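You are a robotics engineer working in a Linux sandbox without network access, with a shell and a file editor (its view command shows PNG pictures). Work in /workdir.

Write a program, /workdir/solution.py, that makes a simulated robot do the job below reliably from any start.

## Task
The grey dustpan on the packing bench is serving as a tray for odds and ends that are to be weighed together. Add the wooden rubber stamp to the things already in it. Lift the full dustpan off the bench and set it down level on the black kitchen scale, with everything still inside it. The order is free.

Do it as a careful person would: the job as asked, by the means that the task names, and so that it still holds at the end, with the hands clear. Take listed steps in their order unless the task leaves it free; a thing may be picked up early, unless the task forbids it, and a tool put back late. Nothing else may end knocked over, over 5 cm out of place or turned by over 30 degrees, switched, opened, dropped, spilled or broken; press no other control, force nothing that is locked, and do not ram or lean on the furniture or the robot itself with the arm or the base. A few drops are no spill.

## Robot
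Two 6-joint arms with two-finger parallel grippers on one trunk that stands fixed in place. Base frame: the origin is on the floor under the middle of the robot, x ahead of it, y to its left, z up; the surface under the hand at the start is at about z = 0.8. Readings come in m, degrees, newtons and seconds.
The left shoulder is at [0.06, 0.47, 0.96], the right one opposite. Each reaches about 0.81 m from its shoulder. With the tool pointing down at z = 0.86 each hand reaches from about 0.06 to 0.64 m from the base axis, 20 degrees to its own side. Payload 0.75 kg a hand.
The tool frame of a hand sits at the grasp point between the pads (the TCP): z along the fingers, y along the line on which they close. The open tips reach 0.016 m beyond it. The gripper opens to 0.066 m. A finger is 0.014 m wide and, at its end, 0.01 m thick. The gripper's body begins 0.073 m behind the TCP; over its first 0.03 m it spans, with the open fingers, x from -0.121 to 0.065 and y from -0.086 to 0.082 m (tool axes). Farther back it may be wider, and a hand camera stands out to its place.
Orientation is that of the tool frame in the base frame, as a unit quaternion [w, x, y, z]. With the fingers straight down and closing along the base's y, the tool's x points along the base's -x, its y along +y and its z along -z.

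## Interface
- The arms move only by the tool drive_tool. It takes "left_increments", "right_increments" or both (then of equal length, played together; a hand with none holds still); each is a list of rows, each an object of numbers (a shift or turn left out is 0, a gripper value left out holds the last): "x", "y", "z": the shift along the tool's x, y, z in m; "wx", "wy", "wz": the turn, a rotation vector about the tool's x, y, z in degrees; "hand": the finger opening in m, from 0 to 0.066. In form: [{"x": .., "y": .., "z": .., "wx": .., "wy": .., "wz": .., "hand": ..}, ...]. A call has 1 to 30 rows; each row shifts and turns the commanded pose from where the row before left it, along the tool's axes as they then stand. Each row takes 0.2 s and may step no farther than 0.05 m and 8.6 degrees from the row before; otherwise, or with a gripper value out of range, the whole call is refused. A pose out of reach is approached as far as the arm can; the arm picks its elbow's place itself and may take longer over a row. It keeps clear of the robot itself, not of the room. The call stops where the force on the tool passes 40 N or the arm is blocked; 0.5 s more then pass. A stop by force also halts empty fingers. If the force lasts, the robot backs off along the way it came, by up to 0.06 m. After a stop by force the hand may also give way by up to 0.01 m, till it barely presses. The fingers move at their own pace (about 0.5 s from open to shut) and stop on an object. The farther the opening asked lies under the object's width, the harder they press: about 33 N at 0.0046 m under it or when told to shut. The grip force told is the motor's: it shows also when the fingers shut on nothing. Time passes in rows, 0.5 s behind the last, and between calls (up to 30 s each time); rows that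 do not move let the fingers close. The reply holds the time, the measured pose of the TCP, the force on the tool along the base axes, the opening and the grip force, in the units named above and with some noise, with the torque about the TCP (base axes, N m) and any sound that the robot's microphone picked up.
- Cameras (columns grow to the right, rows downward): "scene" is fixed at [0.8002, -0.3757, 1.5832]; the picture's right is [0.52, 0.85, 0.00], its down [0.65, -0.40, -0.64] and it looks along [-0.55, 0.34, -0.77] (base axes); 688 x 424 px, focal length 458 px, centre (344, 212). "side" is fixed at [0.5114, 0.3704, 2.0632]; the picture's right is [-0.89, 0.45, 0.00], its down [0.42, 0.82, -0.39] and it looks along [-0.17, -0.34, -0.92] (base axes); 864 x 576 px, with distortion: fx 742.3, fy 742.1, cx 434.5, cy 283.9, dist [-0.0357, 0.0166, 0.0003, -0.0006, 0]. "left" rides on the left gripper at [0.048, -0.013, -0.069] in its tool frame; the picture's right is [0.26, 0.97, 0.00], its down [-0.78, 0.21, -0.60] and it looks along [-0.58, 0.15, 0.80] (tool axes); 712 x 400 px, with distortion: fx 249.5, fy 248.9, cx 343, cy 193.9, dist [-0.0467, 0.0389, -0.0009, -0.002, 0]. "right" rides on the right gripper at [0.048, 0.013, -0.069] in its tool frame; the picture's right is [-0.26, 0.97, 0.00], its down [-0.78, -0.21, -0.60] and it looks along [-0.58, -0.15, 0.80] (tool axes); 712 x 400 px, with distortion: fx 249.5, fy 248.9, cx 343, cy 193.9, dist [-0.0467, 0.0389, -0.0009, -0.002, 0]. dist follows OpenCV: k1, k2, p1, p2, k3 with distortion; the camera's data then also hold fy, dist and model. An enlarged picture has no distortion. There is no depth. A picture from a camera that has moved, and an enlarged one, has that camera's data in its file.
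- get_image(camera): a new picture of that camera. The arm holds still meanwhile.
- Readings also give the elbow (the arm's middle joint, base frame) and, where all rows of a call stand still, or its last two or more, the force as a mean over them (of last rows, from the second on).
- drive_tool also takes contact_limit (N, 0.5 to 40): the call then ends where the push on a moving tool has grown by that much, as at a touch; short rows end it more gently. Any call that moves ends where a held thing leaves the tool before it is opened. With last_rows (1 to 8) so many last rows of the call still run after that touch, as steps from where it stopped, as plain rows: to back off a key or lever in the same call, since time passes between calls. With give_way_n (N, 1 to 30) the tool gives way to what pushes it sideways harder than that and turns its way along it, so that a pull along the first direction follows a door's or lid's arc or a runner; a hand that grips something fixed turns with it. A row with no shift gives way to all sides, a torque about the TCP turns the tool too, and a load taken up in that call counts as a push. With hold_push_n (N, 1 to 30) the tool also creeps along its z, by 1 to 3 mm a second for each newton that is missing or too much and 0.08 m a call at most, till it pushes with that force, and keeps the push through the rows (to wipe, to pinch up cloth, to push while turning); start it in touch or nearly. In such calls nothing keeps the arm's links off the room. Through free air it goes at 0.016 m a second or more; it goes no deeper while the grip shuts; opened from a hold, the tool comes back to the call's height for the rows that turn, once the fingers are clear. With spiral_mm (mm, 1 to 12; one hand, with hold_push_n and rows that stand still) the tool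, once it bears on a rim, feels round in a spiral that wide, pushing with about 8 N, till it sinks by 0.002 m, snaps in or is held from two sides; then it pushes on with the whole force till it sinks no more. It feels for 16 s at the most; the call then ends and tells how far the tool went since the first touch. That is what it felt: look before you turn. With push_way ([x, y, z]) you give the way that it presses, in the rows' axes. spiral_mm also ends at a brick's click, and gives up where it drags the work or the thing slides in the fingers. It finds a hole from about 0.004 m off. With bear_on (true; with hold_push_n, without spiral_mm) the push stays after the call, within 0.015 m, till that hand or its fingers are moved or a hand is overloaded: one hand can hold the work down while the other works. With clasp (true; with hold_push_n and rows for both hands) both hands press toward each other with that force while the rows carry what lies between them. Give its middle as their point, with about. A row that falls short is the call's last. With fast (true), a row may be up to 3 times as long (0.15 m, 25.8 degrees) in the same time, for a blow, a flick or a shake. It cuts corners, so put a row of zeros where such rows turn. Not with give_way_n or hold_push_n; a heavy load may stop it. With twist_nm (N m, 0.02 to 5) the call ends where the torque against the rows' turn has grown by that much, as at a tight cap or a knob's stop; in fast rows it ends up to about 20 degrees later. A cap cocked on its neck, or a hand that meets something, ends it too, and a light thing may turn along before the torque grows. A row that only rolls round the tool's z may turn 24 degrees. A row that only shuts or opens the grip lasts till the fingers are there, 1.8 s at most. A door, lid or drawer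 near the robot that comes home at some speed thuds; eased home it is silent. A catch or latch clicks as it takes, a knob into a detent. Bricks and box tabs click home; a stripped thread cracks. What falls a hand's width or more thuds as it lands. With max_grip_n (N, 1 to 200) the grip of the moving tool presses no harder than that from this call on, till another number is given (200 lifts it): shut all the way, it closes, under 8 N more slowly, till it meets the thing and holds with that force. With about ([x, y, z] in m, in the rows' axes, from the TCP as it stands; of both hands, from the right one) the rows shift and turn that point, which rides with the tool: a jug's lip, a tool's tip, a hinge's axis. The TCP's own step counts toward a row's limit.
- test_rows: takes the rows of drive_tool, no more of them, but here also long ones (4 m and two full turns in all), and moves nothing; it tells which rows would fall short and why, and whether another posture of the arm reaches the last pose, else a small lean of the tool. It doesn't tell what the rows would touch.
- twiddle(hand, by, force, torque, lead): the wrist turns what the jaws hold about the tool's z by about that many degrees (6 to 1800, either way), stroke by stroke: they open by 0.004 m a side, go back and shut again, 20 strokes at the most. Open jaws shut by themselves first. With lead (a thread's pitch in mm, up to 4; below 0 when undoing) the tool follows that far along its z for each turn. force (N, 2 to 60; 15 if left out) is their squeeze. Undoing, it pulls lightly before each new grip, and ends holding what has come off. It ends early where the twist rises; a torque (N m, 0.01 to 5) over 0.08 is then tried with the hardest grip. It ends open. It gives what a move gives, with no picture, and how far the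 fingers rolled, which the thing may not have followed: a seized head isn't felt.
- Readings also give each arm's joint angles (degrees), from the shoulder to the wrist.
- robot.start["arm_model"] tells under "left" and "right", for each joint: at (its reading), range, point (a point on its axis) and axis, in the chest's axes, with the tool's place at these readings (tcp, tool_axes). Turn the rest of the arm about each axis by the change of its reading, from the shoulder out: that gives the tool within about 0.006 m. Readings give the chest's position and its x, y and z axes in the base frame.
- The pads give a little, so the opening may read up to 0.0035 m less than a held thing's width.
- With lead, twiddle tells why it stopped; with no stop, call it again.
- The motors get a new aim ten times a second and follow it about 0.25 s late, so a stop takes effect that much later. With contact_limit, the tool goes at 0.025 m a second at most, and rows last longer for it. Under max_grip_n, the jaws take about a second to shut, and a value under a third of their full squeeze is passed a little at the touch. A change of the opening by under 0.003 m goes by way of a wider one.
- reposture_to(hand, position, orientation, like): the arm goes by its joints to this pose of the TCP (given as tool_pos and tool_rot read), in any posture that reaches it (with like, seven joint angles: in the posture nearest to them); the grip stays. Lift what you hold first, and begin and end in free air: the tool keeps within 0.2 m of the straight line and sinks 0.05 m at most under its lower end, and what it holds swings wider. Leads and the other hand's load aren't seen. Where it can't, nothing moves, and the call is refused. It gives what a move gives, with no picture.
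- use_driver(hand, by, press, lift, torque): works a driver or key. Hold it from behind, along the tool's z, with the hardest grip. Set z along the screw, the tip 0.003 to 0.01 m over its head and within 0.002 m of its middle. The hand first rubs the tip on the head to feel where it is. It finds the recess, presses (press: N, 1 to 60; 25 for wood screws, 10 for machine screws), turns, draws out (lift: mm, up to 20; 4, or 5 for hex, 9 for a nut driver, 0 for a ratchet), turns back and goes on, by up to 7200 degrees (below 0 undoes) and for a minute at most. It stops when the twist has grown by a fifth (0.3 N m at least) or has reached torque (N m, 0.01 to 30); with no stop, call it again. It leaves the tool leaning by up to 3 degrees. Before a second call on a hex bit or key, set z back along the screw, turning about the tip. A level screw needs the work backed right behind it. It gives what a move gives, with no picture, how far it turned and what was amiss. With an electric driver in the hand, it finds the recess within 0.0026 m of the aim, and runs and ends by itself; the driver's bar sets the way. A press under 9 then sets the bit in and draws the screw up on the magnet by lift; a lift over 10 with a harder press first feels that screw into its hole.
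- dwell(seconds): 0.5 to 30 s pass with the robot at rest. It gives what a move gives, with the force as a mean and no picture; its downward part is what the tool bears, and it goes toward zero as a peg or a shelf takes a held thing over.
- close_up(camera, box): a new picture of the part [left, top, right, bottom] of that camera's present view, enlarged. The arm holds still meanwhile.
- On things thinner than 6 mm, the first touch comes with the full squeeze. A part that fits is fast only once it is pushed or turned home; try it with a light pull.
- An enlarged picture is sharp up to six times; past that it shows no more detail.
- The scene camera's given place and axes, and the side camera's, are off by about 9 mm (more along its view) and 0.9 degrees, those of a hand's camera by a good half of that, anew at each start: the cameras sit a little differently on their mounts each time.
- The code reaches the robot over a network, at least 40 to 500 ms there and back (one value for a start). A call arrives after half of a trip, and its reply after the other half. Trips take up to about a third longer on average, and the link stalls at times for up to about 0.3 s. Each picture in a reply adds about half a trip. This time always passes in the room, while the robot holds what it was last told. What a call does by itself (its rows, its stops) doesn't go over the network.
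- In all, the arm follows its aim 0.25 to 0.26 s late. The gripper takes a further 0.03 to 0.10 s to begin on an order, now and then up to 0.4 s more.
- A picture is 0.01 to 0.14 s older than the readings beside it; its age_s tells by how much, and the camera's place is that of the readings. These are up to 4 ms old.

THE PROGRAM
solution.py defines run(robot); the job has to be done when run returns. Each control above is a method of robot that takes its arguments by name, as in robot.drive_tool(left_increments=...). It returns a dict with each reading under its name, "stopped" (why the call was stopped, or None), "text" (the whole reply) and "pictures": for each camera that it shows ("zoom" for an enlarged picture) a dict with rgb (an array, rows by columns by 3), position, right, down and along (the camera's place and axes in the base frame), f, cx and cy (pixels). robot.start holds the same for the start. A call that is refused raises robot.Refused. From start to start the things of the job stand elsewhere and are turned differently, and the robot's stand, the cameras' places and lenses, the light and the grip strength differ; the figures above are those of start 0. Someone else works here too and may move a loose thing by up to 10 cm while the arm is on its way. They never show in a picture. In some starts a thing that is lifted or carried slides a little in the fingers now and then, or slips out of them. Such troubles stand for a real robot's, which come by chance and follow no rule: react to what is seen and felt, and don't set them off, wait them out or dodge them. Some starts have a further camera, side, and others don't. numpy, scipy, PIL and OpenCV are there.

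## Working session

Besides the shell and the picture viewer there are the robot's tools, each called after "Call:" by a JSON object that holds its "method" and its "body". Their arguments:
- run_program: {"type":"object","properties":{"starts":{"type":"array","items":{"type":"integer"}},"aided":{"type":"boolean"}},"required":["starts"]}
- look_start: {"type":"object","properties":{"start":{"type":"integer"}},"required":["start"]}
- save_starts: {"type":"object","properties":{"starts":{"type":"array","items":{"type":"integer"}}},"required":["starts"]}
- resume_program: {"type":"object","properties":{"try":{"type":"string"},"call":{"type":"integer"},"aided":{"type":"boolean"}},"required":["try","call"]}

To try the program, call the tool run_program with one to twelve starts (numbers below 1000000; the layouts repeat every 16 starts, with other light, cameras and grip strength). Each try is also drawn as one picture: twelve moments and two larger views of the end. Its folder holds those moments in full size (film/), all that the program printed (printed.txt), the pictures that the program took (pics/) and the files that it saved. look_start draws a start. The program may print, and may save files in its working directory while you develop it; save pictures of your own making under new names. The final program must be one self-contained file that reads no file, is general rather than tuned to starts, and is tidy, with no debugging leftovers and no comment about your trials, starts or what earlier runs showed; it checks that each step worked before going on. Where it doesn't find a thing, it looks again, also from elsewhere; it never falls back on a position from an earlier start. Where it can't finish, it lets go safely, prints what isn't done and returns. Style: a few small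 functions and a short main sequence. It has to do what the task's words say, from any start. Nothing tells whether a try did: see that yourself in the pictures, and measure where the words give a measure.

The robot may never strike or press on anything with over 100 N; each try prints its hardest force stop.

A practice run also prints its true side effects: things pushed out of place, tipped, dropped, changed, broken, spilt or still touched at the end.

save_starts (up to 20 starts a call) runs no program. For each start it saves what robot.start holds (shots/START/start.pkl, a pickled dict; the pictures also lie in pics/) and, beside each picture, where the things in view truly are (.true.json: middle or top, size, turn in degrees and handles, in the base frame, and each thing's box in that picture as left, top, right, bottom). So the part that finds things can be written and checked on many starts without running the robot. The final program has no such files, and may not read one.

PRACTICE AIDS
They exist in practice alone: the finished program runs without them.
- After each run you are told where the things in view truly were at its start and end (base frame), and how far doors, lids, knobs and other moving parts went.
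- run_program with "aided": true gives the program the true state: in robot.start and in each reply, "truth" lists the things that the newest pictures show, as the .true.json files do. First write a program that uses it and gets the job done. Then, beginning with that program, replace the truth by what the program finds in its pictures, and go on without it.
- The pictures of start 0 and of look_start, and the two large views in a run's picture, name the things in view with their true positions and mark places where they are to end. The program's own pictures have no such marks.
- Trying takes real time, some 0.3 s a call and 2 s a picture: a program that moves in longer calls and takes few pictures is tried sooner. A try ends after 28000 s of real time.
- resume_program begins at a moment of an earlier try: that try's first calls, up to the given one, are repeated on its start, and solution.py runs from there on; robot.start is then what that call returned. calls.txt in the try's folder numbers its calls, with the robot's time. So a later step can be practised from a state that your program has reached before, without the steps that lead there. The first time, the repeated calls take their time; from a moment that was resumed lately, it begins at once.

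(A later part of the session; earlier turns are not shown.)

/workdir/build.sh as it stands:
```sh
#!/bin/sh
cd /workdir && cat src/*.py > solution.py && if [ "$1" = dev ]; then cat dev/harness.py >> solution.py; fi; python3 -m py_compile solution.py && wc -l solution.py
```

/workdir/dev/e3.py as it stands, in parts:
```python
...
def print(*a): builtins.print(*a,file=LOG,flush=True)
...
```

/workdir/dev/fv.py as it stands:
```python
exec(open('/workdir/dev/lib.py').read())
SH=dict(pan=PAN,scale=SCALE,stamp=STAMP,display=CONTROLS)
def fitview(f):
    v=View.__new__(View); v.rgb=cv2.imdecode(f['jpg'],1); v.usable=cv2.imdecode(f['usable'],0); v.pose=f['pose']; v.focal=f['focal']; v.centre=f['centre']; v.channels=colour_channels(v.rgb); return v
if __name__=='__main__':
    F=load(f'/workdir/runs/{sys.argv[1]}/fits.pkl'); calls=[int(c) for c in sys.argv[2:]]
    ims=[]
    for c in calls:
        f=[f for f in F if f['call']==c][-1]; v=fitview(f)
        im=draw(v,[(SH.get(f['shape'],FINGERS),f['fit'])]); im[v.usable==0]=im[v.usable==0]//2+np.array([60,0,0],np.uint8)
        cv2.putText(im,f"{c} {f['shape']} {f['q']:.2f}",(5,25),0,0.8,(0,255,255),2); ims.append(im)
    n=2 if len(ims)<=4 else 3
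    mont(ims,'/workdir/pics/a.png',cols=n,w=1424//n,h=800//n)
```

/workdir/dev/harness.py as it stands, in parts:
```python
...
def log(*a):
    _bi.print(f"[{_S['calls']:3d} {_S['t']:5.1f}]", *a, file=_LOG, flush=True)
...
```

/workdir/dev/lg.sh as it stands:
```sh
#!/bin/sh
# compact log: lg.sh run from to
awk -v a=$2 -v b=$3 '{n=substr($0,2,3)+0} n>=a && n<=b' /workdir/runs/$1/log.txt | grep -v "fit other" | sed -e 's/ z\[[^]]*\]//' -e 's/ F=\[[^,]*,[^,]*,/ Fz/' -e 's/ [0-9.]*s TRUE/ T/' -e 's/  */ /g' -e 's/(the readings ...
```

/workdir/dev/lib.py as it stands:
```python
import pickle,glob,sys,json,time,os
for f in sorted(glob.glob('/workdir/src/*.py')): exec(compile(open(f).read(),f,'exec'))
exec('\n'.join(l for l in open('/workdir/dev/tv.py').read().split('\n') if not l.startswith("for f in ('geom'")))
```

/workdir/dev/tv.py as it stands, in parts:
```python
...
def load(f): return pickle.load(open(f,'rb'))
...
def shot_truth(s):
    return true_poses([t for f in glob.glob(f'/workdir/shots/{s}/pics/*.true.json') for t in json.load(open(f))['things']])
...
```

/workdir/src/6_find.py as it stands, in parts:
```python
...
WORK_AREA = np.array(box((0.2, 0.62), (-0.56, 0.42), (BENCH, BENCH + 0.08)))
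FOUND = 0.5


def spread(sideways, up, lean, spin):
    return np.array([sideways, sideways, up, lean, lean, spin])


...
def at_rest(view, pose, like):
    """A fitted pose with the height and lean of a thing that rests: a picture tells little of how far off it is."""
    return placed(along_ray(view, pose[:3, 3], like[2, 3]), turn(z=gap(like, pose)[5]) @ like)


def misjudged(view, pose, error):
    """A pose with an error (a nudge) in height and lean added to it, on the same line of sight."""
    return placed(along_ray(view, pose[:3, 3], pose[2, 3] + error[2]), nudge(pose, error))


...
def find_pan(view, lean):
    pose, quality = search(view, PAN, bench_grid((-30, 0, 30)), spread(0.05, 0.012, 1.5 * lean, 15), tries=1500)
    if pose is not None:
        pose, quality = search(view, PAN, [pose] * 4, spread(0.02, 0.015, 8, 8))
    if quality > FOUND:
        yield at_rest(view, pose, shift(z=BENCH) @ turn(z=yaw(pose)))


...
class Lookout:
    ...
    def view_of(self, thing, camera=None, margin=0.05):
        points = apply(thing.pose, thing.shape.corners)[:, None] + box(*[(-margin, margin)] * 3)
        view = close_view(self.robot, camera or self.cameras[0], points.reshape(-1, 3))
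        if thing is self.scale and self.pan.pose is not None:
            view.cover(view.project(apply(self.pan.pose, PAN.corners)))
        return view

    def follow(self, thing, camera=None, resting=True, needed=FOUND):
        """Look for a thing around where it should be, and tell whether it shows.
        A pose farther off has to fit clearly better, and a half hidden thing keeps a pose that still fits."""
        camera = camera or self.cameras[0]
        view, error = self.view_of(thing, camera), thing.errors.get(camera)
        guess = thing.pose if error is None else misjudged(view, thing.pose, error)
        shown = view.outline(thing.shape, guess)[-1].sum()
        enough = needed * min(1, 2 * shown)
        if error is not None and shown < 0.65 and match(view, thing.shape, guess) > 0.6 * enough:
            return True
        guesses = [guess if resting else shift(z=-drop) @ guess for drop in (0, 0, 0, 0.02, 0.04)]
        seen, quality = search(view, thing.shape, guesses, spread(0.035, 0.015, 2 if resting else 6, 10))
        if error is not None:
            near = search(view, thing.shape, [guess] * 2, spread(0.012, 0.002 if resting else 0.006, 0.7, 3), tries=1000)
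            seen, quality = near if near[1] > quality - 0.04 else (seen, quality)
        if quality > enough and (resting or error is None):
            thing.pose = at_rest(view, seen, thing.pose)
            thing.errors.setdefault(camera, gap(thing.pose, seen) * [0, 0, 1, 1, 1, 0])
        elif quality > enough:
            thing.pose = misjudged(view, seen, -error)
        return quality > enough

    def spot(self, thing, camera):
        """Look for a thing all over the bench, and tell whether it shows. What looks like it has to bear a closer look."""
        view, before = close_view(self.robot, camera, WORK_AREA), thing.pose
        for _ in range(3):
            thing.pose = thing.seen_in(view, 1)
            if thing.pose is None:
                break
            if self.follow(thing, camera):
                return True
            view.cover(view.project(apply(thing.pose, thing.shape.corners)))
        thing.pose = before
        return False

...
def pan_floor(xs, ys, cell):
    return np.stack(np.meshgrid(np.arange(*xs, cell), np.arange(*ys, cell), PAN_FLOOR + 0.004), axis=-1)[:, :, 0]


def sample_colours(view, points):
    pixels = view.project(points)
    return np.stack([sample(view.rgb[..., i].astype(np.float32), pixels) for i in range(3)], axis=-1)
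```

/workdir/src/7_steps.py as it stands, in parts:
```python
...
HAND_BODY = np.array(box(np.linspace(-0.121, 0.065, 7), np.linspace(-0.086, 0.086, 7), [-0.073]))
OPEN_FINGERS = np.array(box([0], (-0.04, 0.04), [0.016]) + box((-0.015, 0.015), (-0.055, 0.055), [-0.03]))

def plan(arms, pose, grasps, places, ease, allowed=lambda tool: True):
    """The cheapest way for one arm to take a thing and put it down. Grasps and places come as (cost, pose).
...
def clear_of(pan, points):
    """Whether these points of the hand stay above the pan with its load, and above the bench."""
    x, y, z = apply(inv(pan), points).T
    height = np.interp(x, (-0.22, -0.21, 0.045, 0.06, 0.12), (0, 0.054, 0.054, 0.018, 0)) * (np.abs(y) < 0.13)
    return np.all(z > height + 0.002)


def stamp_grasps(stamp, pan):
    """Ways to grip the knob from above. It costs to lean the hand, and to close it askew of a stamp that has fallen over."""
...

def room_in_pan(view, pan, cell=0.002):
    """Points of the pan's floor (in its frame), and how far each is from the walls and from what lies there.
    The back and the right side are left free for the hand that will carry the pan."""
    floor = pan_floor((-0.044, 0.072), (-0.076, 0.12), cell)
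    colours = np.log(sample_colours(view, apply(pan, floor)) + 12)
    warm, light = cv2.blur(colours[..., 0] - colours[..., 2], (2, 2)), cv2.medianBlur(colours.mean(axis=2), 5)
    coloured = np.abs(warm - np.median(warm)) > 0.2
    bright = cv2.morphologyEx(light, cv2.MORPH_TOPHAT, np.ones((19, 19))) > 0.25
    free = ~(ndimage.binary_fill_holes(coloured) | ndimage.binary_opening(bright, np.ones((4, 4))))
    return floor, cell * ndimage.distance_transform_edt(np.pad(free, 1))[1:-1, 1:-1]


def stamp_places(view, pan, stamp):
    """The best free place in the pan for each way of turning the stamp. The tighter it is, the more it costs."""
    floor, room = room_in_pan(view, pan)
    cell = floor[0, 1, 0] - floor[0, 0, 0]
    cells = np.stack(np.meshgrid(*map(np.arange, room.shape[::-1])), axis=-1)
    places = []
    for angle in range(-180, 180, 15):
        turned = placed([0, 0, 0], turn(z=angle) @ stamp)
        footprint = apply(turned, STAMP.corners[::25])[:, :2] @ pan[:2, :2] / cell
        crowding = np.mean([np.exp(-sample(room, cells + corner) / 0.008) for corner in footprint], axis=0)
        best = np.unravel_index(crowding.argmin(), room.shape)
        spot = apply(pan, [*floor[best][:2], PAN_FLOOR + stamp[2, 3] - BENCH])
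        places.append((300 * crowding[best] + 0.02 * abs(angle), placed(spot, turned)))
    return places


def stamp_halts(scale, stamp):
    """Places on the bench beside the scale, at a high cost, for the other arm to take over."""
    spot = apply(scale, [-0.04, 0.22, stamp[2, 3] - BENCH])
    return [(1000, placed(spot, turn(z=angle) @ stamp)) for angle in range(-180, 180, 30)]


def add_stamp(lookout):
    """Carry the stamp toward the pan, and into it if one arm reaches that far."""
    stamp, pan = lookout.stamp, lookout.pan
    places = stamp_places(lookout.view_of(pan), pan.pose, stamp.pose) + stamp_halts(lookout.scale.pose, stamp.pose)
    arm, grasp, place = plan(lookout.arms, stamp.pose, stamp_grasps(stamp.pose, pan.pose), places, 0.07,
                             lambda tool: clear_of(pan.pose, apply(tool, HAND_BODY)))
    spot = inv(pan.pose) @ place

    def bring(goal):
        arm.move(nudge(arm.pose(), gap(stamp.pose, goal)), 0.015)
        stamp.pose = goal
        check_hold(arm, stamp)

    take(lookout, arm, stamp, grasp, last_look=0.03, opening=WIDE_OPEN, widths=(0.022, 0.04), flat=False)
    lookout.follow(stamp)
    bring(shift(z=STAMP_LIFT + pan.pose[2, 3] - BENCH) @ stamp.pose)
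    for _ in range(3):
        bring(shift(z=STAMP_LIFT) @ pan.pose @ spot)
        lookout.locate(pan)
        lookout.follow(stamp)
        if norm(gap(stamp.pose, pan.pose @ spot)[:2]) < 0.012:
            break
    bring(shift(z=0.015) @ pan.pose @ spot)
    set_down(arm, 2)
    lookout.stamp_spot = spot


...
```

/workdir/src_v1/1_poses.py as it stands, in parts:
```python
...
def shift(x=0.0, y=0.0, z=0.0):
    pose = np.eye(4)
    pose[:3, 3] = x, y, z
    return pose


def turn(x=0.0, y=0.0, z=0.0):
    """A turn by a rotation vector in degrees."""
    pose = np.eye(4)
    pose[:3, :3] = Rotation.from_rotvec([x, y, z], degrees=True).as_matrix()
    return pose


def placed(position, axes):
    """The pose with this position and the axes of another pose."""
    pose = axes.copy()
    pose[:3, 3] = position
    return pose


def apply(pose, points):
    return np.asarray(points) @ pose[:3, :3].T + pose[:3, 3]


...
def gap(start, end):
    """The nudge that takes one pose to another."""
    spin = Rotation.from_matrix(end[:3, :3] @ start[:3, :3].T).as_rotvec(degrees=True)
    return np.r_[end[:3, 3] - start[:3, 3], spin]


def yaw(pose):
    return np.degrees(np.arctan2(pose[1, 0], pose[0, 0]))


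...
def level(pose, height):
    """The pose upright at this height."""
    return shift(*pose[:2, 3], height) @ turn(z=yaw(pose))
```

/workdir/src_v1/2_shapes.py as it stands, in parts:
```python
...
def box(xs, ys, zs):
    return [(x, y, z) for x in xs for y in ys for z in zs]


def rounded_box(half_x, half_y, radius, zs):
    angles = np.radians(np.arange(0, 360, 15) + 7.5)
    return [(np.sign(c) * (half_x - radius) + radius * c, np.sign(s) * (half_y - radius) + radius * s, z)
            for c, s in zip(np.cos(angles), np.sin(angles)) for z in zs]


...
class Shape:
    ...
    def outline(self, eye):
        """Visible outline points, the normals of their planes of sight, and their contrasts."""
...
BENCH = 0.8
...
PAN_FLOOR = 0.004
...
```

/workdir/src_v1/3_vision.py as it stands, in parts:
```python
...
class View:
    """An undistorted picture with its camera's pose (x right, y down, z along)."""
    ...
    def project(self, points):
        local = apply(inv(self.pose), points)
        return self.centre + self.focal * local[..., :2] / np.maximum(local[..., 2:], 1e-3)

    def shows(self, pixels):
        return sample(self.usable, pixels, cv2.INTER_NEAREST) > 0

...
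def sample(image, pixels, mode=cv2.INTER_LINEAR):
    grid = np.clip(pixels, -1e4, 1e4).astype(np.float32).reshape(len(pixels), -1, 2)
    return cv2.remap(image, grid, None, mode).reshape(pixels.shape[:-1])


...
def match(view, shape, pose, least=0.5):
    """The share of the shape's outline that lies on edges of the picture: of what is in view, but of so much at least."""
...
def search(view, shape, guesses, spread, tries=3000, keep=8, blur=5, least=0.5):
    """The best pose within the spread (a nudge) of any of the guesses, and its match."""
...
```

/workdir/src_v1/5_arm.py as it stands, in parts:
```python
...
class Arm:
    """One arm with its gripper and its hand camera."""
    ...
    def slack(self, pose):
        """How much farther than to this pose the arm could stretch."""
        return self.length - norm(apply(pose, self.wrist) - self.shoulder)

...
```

View /workdir/pics/a.png

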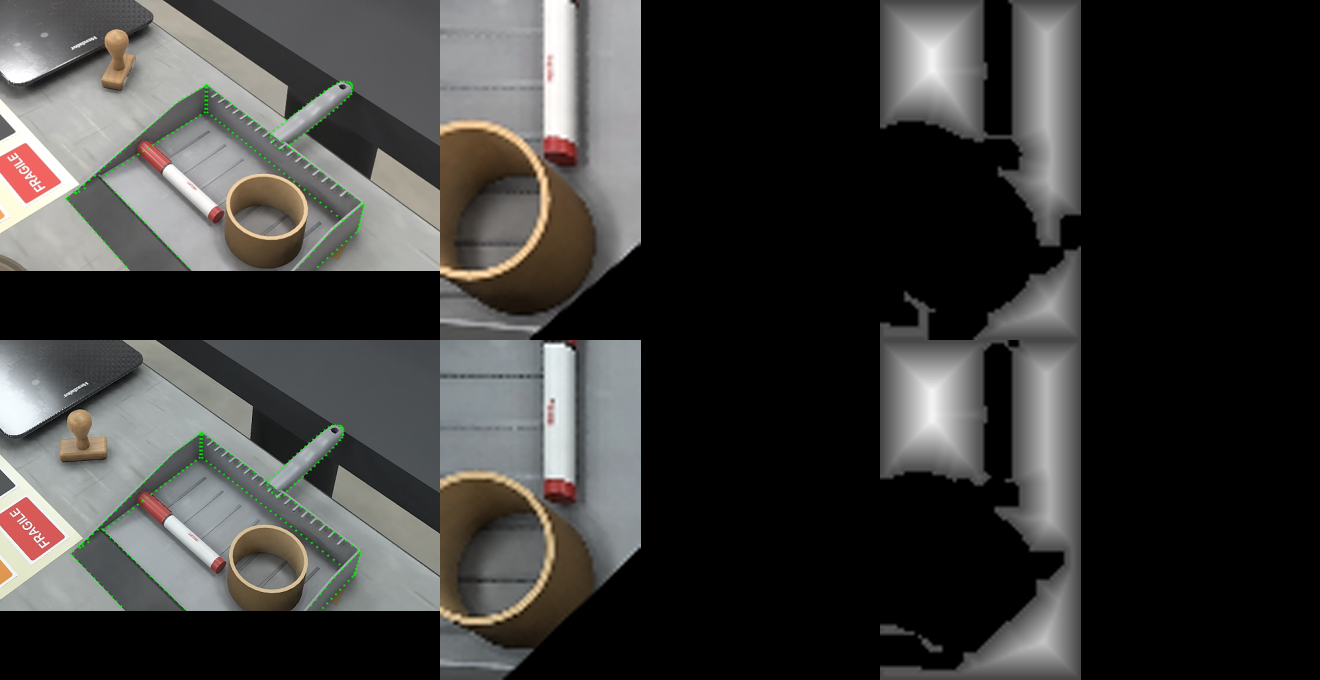

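```bash
cd /workdir; cat > dev/t44.py <<'EOF'
# stamp in the pan: before and after each pan grasp
exec(open('/workdir/dev/lib.py').read())
import re
out=[]
for d in sorted(glob.glob('/workdir/runs/0*')):
    if int(d.split('/')[-1][:3])<int(sys.argv[1]) or not os.path.exists(d+'/fits.pkl'): continue
    grips=[(int(m.group(1)),m.group(2)) for m in re.finditer(r'\[ *(\d+) [^\]]*\] (left|right) grip 0 moved=\[[^\]]*\] w=0.00',open(d+'/log.txt').read())]
    st=[]
    for f in load(d+'/fits.pkl'):
        T={t['name']:t for t in f['truth'] if t['name']!='dustpan' or 'top' in t}
        if 'dustpan' in T and 'rubber stamp' in T and 'handles' in T['rubber stamp']:
            p=shift(*T['dustpan']['top'])@turn(z=T['dustpan']['yaw']); st.append((f['call'],apply(inv(p),T['rubber stamp']['handles'][0])*1e3,T['rubber stamp']['tilt']))
    for c,side in grips:
        a=[s for s in st if s[0]<c-3]; b=[s for s in st if s[0]>c]
        if a and b and a[-1][2]<8 and b[0][0]<c+5: out.append((side,round(a[-1][1][0]),round(a[-1][1][1]),(b[0][1]-a[-1][1]).round().tolist(),b[0][2],d[-13:]))
for side in('right','left'):
    R=sorted([o for o in out if o[0]==side],key=lambda o:o[1]); print(side,len(R),'x',[o[1] for o in R])
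    for o in R:
        if norm(o[3])>5 or o[4]>6: print('  ',*o)
EOF
python3 dev/t44.py 13
```

```text
right 48 x [-36, -31, -31, -30, -29, -24, -24, -22, -21, -20, -20, -19, -19, -19, -18, -17, -17, -17, -16, -16, -16, -16, -16, -16, -15, -14, -14, -14, -13, -12, -12, -12, -12, -12, -11, -10, -10, -9, -9, -9, -8, -7, -6, -3, -1, 4, 6, 56]
   right -36 -65 [1.0, 15.0, -1.0] 2 /027_start143
   right -31 -46 [-7.0, 2.0, -2.0] 5 /027_start143
   right -17 -14 [-7.0, -1.0, 0.0] 2 ns/013_start5
left 39 x [-41, -41, -38, -37, -30, -23, -22, -21, -19, -18, -17, -16, -16, -15, -15, -14, -14, -14, -13, -12, -12, -12, -12, -11, -10, -10, -9, -9, -8, -8, -7, -7, -7, -6, -2, 0, 3, 4, 7]
   left -14 -31 [-5.0, -1.0, 1.0] 1 /014_start102
   left -10 -31 [-5.0, 1.0, 0.0] 3 /015_start118
```

```bash
cd /workdir; dev/lg.sh 027_start143 24 44 | grep -v "fit pan"; python3 dev/fv.py 027_start143 33 37; cp pics/a.png pics/b.png; python3 dev/fv.py 027_start25 25 31; python3 -c "
import cv2,numpy as np
a,b=cv2.imread('/workdir/pics/b.png'),cv2.imread('/workdir/pics/a.png'); cv2.imwrite('/workdir/pics/a.png',np.vstack([a,b]))"
```

```text
[ 24 37.0] left grip 0 moved=[ 2.3 -0.9 0.9 -0.6 -0.4 0.3] w=0.0299 g=33.0 Fz 1.0]
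[ 25 37.0] fit stamp scene q=0.43 (408 -65 830 | -0.7 -5.3 141.1) d[-4 -5 -4 1 -1 1] T yaw -38.0 tilt 2 h[0.426, -0.047, 0.861]
[ 25 37.0] fit stamp scene q=0.43 (410 -61 834 | -0.3 -4.2 141.0) d[-1 -2 -1 0 0 1] T yaw -38.0 tilt 2 h[0.426, -0.047, 0.861]
[ 27 41.1] left move (435 -44 936 | -15.8 -27.6 -58.3) n=2 miss=[ 1. -1.4 -0.6 0. 0.2 -0.2] w=0.0288 g=33.2 Fz -9.7]
[ 31 47.8] left move (394 145 939 | -27.6 -21.2 -101.9) n=4 miss=[0.1 0.5 0.3 0.2 0.1 0.4] w=0.0288 g=33.0 Fz -1.0]
[ 33 47.8] fit stamp scene q=0.50 (375 140 894 | 9.2 -2.3 99.1) d[ 9 3 -16 4 6 4] T yaw -81.0 tilt 8 h[0.392, 0.151, 0.921]
[ 33 47.8] fit stamp scene q=0.32 (377 149 909 | 1.9 -3.6 98.6) d[12 12 -1 0 0 3] T yaw -81.0 tilt 8 h[0.392, 0.151, 0.921]
[ 35 51.4] left move (376 134 940 | -28.4 -20.4 -105.0) n=2 miss=[ 0. -1.5 -4.5 0.3 0.1 -0.1] w=0.0288 g=32.7 Fz 0.4]
[ 37 51.4] fit stamp scene q=0.53 (359 131 894 | 10.1 -1.2 94.7) d[ -7 -7 -16 4 7 -1] T yaw -85.0 tilt 8 h[0.374, 0.138, 0.917]
[ 37 51.4] fit stamp scene q=0.35 (361 140 908 | 2.1 -4.0 94.9) d[-5 3 -2 1 0 -1] T yaw -85.0 tilt 8 h[0.374, 0.138, 0.917]
[ 41 57.0] left move (372 129 878 | -28.1 -20.2 -104.4) n=4 miss=[ 0.7 -0.1 5.8 -0.3 -0.3 0.3] w=0.0288 g=32.5 Fz 6.0]
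[ 43 61.7] after touch TRUE yaw -84.0 tilt 8 h[0.367, 0.134, 0.866]
[ 43 61.7] left touch moved=[-1.2 -0.9 0. 0.3 0.4 -0.1] w=0.0292 g=32.0 Fz 6.1] 
[ 44 63.1] left grip 0.0542 moved=[-1.5 0. -5. 0.5 0.5 -0.1] w=0.0538 g=0.0 Fz 3.1]
```

View /workdir/pics/a.png

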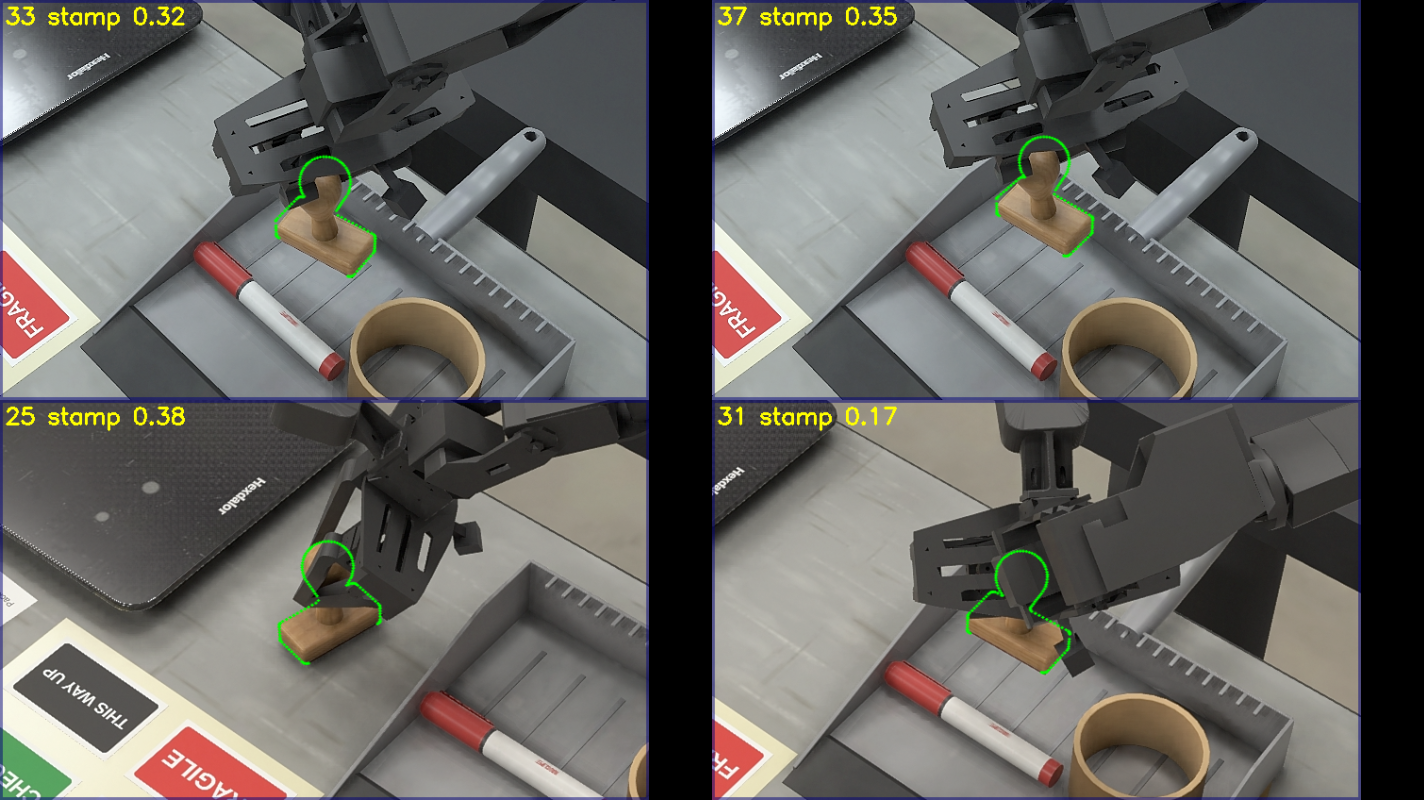

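```bash
cd /workdir; cat > dev/t45.py <<'EOF'
exec(open('/workdir/dev/lib.py').read())
rows=[]
def ray(eye,p,h): return eye+(p-eye)*(h-eye[2])/(p[2]-eye[2])
for d in sorted(glob.glob('/workdir/runs/0*')):
    if int(d.split('/')[-1][:3])<int(sys.argv[1]) or not os.path.exists(d+'/fits.pkl'): continue
    pan=None; by={}
    for f in load(d+'/fits.pkl'):
        if f['tag'] not in('scene','side') or f['fit'] is None: continue
        T={t['name']:t for t in f['truth'] if t['name']!='dustpan' or 'top' in t}; eye=f['pose'][:3,3]
        if f['shape']=='pan' and 'dustpan' in T: pan=ray(eye,f['fit'][:3,3],BENCH),np.array(T['dustpan']['top'])-[0,0,0.005]
        if f['shape']=='stamp' and 'rubber stamp' in T and pan and 'handles' in T['rubber stamp']:
            h=np.array(T['rubber stamp']['handles'][0])
            if h[2]>0.9 and abs(h[1]-pan[1][1])<0.13:
                p,g=f['fit'][:3,3],f['guess'][:3,3]; g0=ray(eye,g,0.937); u=(p-eye)/norm(p-eye)
                est=[g0,ray(eye,p,0.937),eye+u*(u@(g0-eye)),ray(eye,p,p[2]-g[2]+0.937)]
                by.setdefault(f['call'],[]).append((f['q'],d[-13:],f['call'],np.array([((e-pan[0])-(h-pan[1]))*1e3 for e in est]),norm(p-g)))
    for c,v in by.items(): rows.append(v[1] if len(v)>1 and v[1][0]>v[0][0]-0.04 else v[0])
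rows=[r for r in rows if norm(r[3][0][:2])<28]
for r in sorted(rows,key=lambda r:r[0]): print('%.2f'%r[0],r[1],r[2],norm(r[3][:,:2],axis=1).round(),r[3][:,2].round(),'moved %.0f'%(1e3*r[4]))
E=np.array([r[3] for r in rows]); print('guess, ray, nearest, fit: rms xy',np.sqrt((E[:,:,:2]**2).sum(2).mean(0)),'x mean',E[:,:,0].mean(0),'x sd',E[:,:,0].std(0),'z',np.sqrt((E[:,:,2]**2).mean(0)))
EOF
python3 dev/t45.py 12
```

```text
0.17 s/027_start25 31 [16.  3.  8.  3.] [-3. -3. -9. -3.] moved 16
0.22 026_start1011 35 [2. 2. 2. 2.] [-3. -3. -3. -3.] moved 2
0.24 s/015_start25 30 [20.  6. 11.  6.] [ -5.  -5. -10.  -5.] moved 17
0.24 s/016_start25 29 [13.  3.  5.  3.] [ 2.  2. -3.  2.] moved 16
0.25 /016_start114 29 [6. 6. 2. 6.] [-4. -4.  1. -4.] moved 12
0.27 s/013_start18 31 [2. 4. 2. 4.] [-5. -5. -3. -5.] moved 4
0.28 /015_start115 29 [9. 6. 8. 7.] [-4. -4. -5. -4.] moved 4
0.30 ns/013_start5 37 [9. 2. 4. 2.] [6. 6. 3. 7.] moved 11
0.31 /014_start108 29 [1. 5. 2. 4.] [4. 4. 1. 3.] moved 5
0.33 /014_start105 29 [5. 5. 5. 3.] [-3. -3. -2.  0.] moved 4
0.34 ns/027_start4 32 [13.  3.  2.  3.] [ 8.  8.  6. -0.] moved 16
0.35 027_start1011 34 [8. 2. 2. 2.] [3. 3. 4. 3.] moved 10
0.41 /014_start104 31 [12.  9.  3.  7.] [ 4.  4. -5.  2.] moved 20
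0.42 s/013_start44 32 [7. 1. 1. 1.] [ 0.  0. -1.  0.] moved 7
0.44 /016_start122 30 [6. 7. 5. 6.] [4. 4. 3. 3.] moved 5
0.44 /020_start138 48 [3. 8. 5. 6.] [6. 6. 4. 5.] moved 4
0.44 s/013_start32 29 [ 9.  7.  7. 10.] [3. 3. 3. 5.] moved 6
0.45 s/027_start10 31 [7. 3. 3. 4.] [ 4.  4.  5. -1.] moved 8
0.46 /027_start112 31 [15.  4. 10.  5.] [-1. -1. -7. -1.] moved 11
0.47 026_start1000 35 [3. 3. 3. 3.] [6. 6. 4. 6.] moved 5
0.47 027_start1000 32 [11.  4.  3.  1.] [9. 9. 6. 1.] moved 13
0.48 /016_start121 29 [9. 7. 2. 5.] [-3. -3. -1. -2.] moved 10
0.48 /015_start116 33 [4. 9. 4. 9.] [6. 6. 1. 6.] moved 12
0.49 /015_start109 29 [ 7.  1.  4. 11.] [ 0.  0.  3. 10.] moved 11
0.50 /015_start111 33 [2. 2. 2. 9.] [ 6.  6.  6. -8.] moved 17
0.50 s/014_start15 35 [16.  5.  0.  4.] [ 3.  3. -1. -4.] moved 18
0.50 /027_start143 33 [ 7. 15.  6.  2.] [16. 16.  5.  0.] moved 19
0.52 026_start1000 32 [15.  3.  2.  2.] [6. 6. 4. 4.] moved 15
0.52 /015_start110 29 [5. 3. 2. 1.] [-4. -4. -3. -3.] moved 5
0.52 /015_start117 36 [2. 1. 1. 9.] [  1.   1.   1. -11.] moved 16
0.52 /015_start111 30 [14.  1.  0. 13.] [  5.   5.   3. -12.] moved 25
0.52 /015_start117 32 [12.  2.  0.  3.] [ 2.  2. -0. -4.] moved 13
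0.53 /016_start120 30 [9. 8. 8. 9.] [6. 6. 5. 7.] moved 6
0.53 /027_start143 37 [15. 20. 18.  5.] [20. 20. 18.  4.] moved 19
0.53 /014_start101 31 [12.  3.  3. 14.] [ -3.  -3.  -2. -16.] moved 21
0.53 /016_start119 30 [8. 2. 3. 1.] [-3. -3. -5. -0.] moved 8
0.53 s/013_start39 37 [4. 7. 5. 4.] [-9. -9. -7. -6.] moved 3
0.53 s/013_start46 32 [8. 2. 4. 2.] [2. 2. 5. 1.] moved 8
0.54 /015_start112 31 [5. 3. 4. 3.] [5. 5. 6. 2.] moved 6
0.55 /015_start113 30 [9. 3. 3. 3.] [1. 1. 1. 0.] moved 9
0.55 /019_start145 32 [5. 3. 4. 2.] [4. 4. 4. 2.] moved 4
0.55 s/013_start39 34 [15.  6.  7.  9.] [-7. -7.  2.  5.] moved 17
0.55 /027_start200 32 [0. 5. 2. 7.] [ 9.  9.  6. -1.] moved 12
0.56 /016_start112 29 [4. 3. 3. 4.] [3. 3. 4. 1.] moved 5
0.56 /014_start107 30 [8. 5. 0. 7.] [-4. -4.  2. -6.] moved 14
0.58 /015_start103 29 [8. 3. 5. 6.] [ 1.  1. -1. -2.] moved 4
0.62 /015_start118 29 [2. 2. 1. 0.] [-6. -6. -4. -3.] moved 3
0.65 /014_start107 34 [ 7.  2.  4. 15.] [ -4.  -4.  -6. -19.] moved 17
0.66 /014_start106 29 [4. 4. 4. 6.] [ 4.  4.  3. -8.] moved 14
0.69 /014_start102 30 [10.  3.  4.  6.] [ 1.  1. -0. -3.] moved 8
guess, ray, nearest, fit: rms xy [9.3414 5.7113 4.9819 6.2776] x mean [-1.7436  1.2972  0.5258 -0.4886] x sd [6.8687 3.8408 3.5883 4.2792] z [5.8017 5.8017 4.9695 5.7132]
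```

```bash
cd /workdir; python3 - <<'EOF'
p='src/7_steps.py'; s=open(p).read()
old=s[s.index("def room_in_pan("):s.index("def stamp_halts(")]
new='''def room_in_pan(view, pan, cell=0.002):
    """Points of the pan's floor (in its frame), and how far each is from the walls, from what lies there and from what isn't seen."""
    floor = pan_floor((-0.07, 0.072), (-0.09, 0.12), cell)
    colours = np.log(sample_colours(view, apply(pan, floor)) + 12)
    warm, light = cv2.blur(colours[..., 0] - colours[..., 2], (2, 2)), cv2.medianBlur(colours.mean(axis=2), 5)
    coloured = np.abs(warm - np.median(warm)) > 0.2
    bright = cv2.morphologyEx(light, cv2.MORPH_TOPHAT, np.ones((19, 19))) > 0.25
    taken = ndimage.binary_fill_holes(coloured) | ndimage.binary_opening(bright, np.ones((4, 4)))
    free = view.shows(view.project(apply(pan, floor))) & ~taken
    return floor, cell * ndimage.distance_transform_edt(np.pad(free, 1))[1:-1, 1:-1]


def stamp_places(view, pan, stamp):
    """The best free place in the pan for each way of turning the stamp. The tighter it is, the more it costs.
    The knob keeps away from the back wall, where the fingers will grip the pan."""
    floor, room = room_in_pan(view, pan)
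    cell = floor[0, 1, 0] - floor[0, 0, 0]
    cells = np.stack(np.meshgrid(*map(np.arange, room.shape[::-1])), axis=-1)
    places = []
    for angle in range(-180, 180, 15):
        turned = placed([0, 0, 0], turn(z=angle) @ stamp)
        footprint = apply(turned, STAMP.corners[::25])[:, :2] @ pan[:2, :2] / cell
        crowding = np.mean([np.exp(-sample(room, cells + corner) / 0.008) for corner in footprint], axis=0) + (floor[..., 0] < -0.019)
        best = np.unravel_index(crowding.argmin(), room.shape)
        spot = apply(pan, [*floor[best][:2], PAN_FLOOR + stamp[2, 3] - BENCH])
        places.append((600 * crowding[best] + 0.02 * abs(angle), placed(spot, turned)))
    return places


'''
s=s.replace(old,new)
s=s.replace("    lookout.follow(stamp)\n","    lookout.follow(stamp, needed=GLIMPSED)\n")
open(p,'w').write(s)
p='src/6_find.py'; s=open(p).read()
old=s[s.index("    def follow(self"):s.index("    def spot(self")]
new='''    def follow(self, thing, camera=None, resting=True, needed=FOUND):
        """Look for a thing around where it should be, and tell whether it shows; right there, with the match needed.
        A pose farther off has to fit clearly better, and a half hidden thing keeps a pose that still fits."""
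        camera = camera or self.cameras[0]
        view, error = self.view_of(thing, camera), thing.errors.get(camera)
        guess = thing.pose if error is None else misjudged(view, thing.pose, error)
        shown = view.outline(thing.shape, guess)[-1].sum()
        share = min(1, 2 * shown)
        if error is not None and shown < 0.65 and match(view, thing.shape, guess) > 0.6 * share * needed:
            return True
        guesses = [guess if resting else shift(z=-drop) @ guess for drop in (0, 0, 0, 0.02, 0.04)]
        seen, quality = search(view, thing.shape, guesses, spread(0.035, 0.015, 2 if resting else 6, 10))
        if error is not None:
            near = search(view, thing.shape, [guess] * 2, spread(0.012, 0.002 if resting else 0.006, 0.7, 3), tries=1000)
            seen, quality = near if near[1] > quality - 0.04 else (seen, quality)
        if seen is None or quality <= share * (needed if norm(gap(guess, seen)[:3]) < 0.025 else FOUND):
            return False
        if resting or error is None:
            thing.pose = at_rest(view, seen, thing.pose)
            thing.errors.setdefault(camera, gap(thing.pose, seen) * [0, 0, 1, 1, 1, 0])
        else:
            thing.pose = misjudged(view, seen, -error)
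        return True

'''
s=s.replace(old,new)
s=s.replace("FOUND = 0.5\n","FOUND = 0.5\nGLIMPSED = 0.15  # the match of a stamp between the fingers\n")
open(p,'w').write(s)
EOF
grep -n GLIMPSED src/*; python3 - <<'EOF'
exec(open('/workdir/dev/lib.py').read())
c=STAMP.corners[::25]; print(len(c)); print((c*1e3).round().tolist())
EOF
cat > dev/t46.py <<'EOF'
# full plan with real first-survey pan views; clearance from the true load
exec(open('/workdir/dev/fv.py').read().split("if __name__")[0])
from multiprocessing import Pool
import re
def dist_load(p): return np.minimum(norm(p-[0,0.06],axis=-1)-0.042, norm(p-np.stack([np.full(p.shape[:-1],0.025),np.clip(p[...,1],-0.11,0.01)],-1),axis=-1)-0.009)
def clearance(pan,place):
    p=apply(inv(pan)@place,rounded_box(0.0315,0.0152,0.0035,[0]))[:,:2]; p=np.r_[p,(p+np.roll(p,1,0))/2]
    return dist_load(p).min()
class R: pass
def judge(v,fit,s,tag):
    r=R(); r.start=load(f'/workdir/shots/{s%16}/start.pkl'); P=shot_truth(s%16); arms=[Arm(r,'right'),Arm(r,'left')]
    pan=at_rest(v,fit,level(fit,BENCH)); off=pan@inv(P['pan']); stamp,scale=off@P['stamp'],off@P['scale']
    places=stamp_places(v,pan,stamp)
    arm,grasp,place=plan(arms,stamp,stamp_grasps(stamp,pan),places+stamp_halts(scale,stamp),0.07,lambda tool: clear_of(pan,apply(tool,HAND_BODY)))
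    rel=inv(pan)@place
    return tag,round(1e3*clearance(pan,place)),round(1e3*rel[0,3]),round(1e3*rel[1,3]),round(abs(yaw(rel)%180-90)),round(1e3*min(arm.slack(stamp@grasp),arm.slack(place@grasp)))
def job(d):
    out=[]; s=int(re.search(r'\d+$',d).group())
    if 'shots' in d:
        S=load(d+'/start.pkl')
        if 'side' in S['pictures']:
            v=View(S['pictures']['side'])
            for p in find_pan(v,1):
                p,q=search(v,PAN,[p]*2,spread(0.02,0.015,2,5))
                if q>0.66: out.append(judge(v,p,s,d[-8:]+'side'))
        return out
    if not os.path.exists(d+'/fits.pkl'): return out
    seen=set()
    for f in load(d+'/fits.pkl'):
        if f['call']<12 and f['shape']=='pan' and abs(f['spread'][0]-0.035)<1e-9 and f['tag'] not in seen and f['q']>0.5:
            seen.add(f['tag']); out.append(judge(fitview(f),f['fit'],s,d[-12:]+f['tag']))
    return out
if __name__=='__main__':
    Rs=sum(Pool(2).map(job,sorted(glob.glob('/workdir/runs/01[3-9]*')+glob.glob('/workdir/runs/02[01267]*')+glob.glob('/workdir/shots/*'))),[])
    for cam in ('scene','side'):
        A=np.array([r[1:] for r in Rs if r[0].endswith(cam)]); print(cam,len(A),'clearance,x,y,yaw off,slack\n',np.percentile(A,[0,5,50,95,100],axis=0).T)
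    for r in Rs:
        if r[1]<9 or r[2]>0: print(*r)
EOF
time python3 dev/t46.py
```

```text
src/6_find.py:5:GLIMPSED = 0.15  # the match of a stamp between the fingers
src/7_steps.py:140:    lookout.follow(stamp, needed=GLIMPSED)
src/7_steps.py:145:        lookout.follow(stamp, needed=GLIMPSED)
16
[[2.0, 0.0, 16.0], [0.0, 6.0, 15.0], [-10.0, 0.0, 13.0], [-0.0, -13.0, 11.0], [16.0, 0.0, 3.0], [0.0, 16.0, -1.0], [-16.0, 0.0, -5.0], [-0.0, -14.0, -8.0], [6.0, 0.0, -25.0], [31.0, 12.0, -47.0], [-31.0, -13.0, -44.0], [-24.0, 13.0, -58.0], [-31.0, -14.0, -45.0], [31.0, 14.0, -58.0], [25.0, -14.0, -45.0], [27.0, 15.0, -61.0]]
scene 64 clearance,x,y,yaw off,slack
 [[  0.     1.15  15.    18.85  19.  ]
 [-18.   -18.   -18.   -18.   -18.  ]
 [-50.   -48.   -38.   -32.3  -32.  ]
 [  0.     0.3    8.    54.95  71.  ]
 [ 62.    70.    73.    81.    83.  ]]
side 52 clearance,x,y,yaw off,slack
 [[ -9.     4.3   16.    18.45  19.  ]
 [-18.   -18.   -18.   -18.    44.  ]
 [-54.   -40.   -34.   -31.1  -14.  ]
 [  0.     1.1    6.    24.25  82.  ]
 [ 58.    62.55  73.    80.    81.  ]]
/013_start32scene 0 -18 -36 71 79
015_start112scene 1 -18 -44 56 81
016_start112scene 1 -18 -44 56 81
021_start201scene 7 -18 -38 28 72
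022_start208scene 2 -18 -32 49 73
027_start112scene 1 -18 -44 56 81
shots/23side 7 -16 -36 22 77
shots/39side -9 44 -14 7 58
shots/51side 1 -18 -38 54 67
shots/55side 1 -18 -54 82 75
/shots/8side 7 -18 -36 27 70
real	1m33.745s
user	2m42.941s
sys	0m7.721s
```

```bash
cd /workdir; python3 - <<'EOF'
p='src/7_steps.py'; s=open(p).read()
s=s.replace('''        footprint = apply(turned, STAMP.corners[::25])[:, :2] @ pan[:2, :2] / cell
        crowding = np.mean([np.exp(-sample(room, cells + corner) / 0.008) for corner in footprint], axis=0) + (floor[..., 0] < -0.019)
''','''        footprint = apply(turned, STAMP_EDGES)[:, :2] @ pan[:2, :2] / cell
        nearness = np.exp([-sample(room, cells + point) / 0.008 for point in footprint])
        crowding = nearness.max(axis=0) + nearness.mean(axis=0) + 2 * (floor[..., 0] < -0.019)
''')
s=s.replace("600 * crowding[best]","150 * crowding[best]")
s=s.replace('''OPEN_FINGERS = ''','''STAMP_EDGES = box(np.linspace(-0.032, 0.032, 7), (-0.015, 0.015), (-0.045, -0.06)) + box((-0.012, 0.012), (-0.012, 0.012), [0.012])
OPEN_FINGERS = ''',1)
open(p,'w').write(s)
EOF
time python3 dev/t46.py
```

```text
scene 64 clearance,x,y,yaw off,slack
 [[  5.    14.    16.    18.85  19.  ]
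 [-18.   -18.   -18.   -18.   -16.  ]
 [-48.   -48.   -35.   -28.   -28.  ]
 [  0.     0.3    4.     8.85  34.  ]
 [ 61.    67.3   73.    81.85  83.  ]]
side 52 clearance,x,y,yaw off,slack
 [[ -7.    11.    16.    18.45  19.  ]
 [-18.   -18.   -18.   -18.    46.  ]
 [-50.   -40.   -34.   -32.    -6.  ]
 [  0.     1.1    5.    10.35  82.  ]
 [ 58.    62.55  73.    80.45  82.  ]]
022_start208scene 5 -18 -28 34 73
shots/39side -7 46 -6 7 58
shots/55side 1 -18 -50 82 71
real	1m34.571s
user	2m45.070s
sys	0m7.723s
```

```bash
cd /workdir; sed -i 's/150 \* crowding\[best\]/200 * crowding[best]/' src/7_steps.py; ./build.sh dev
```

```text
1064 solution.py
```

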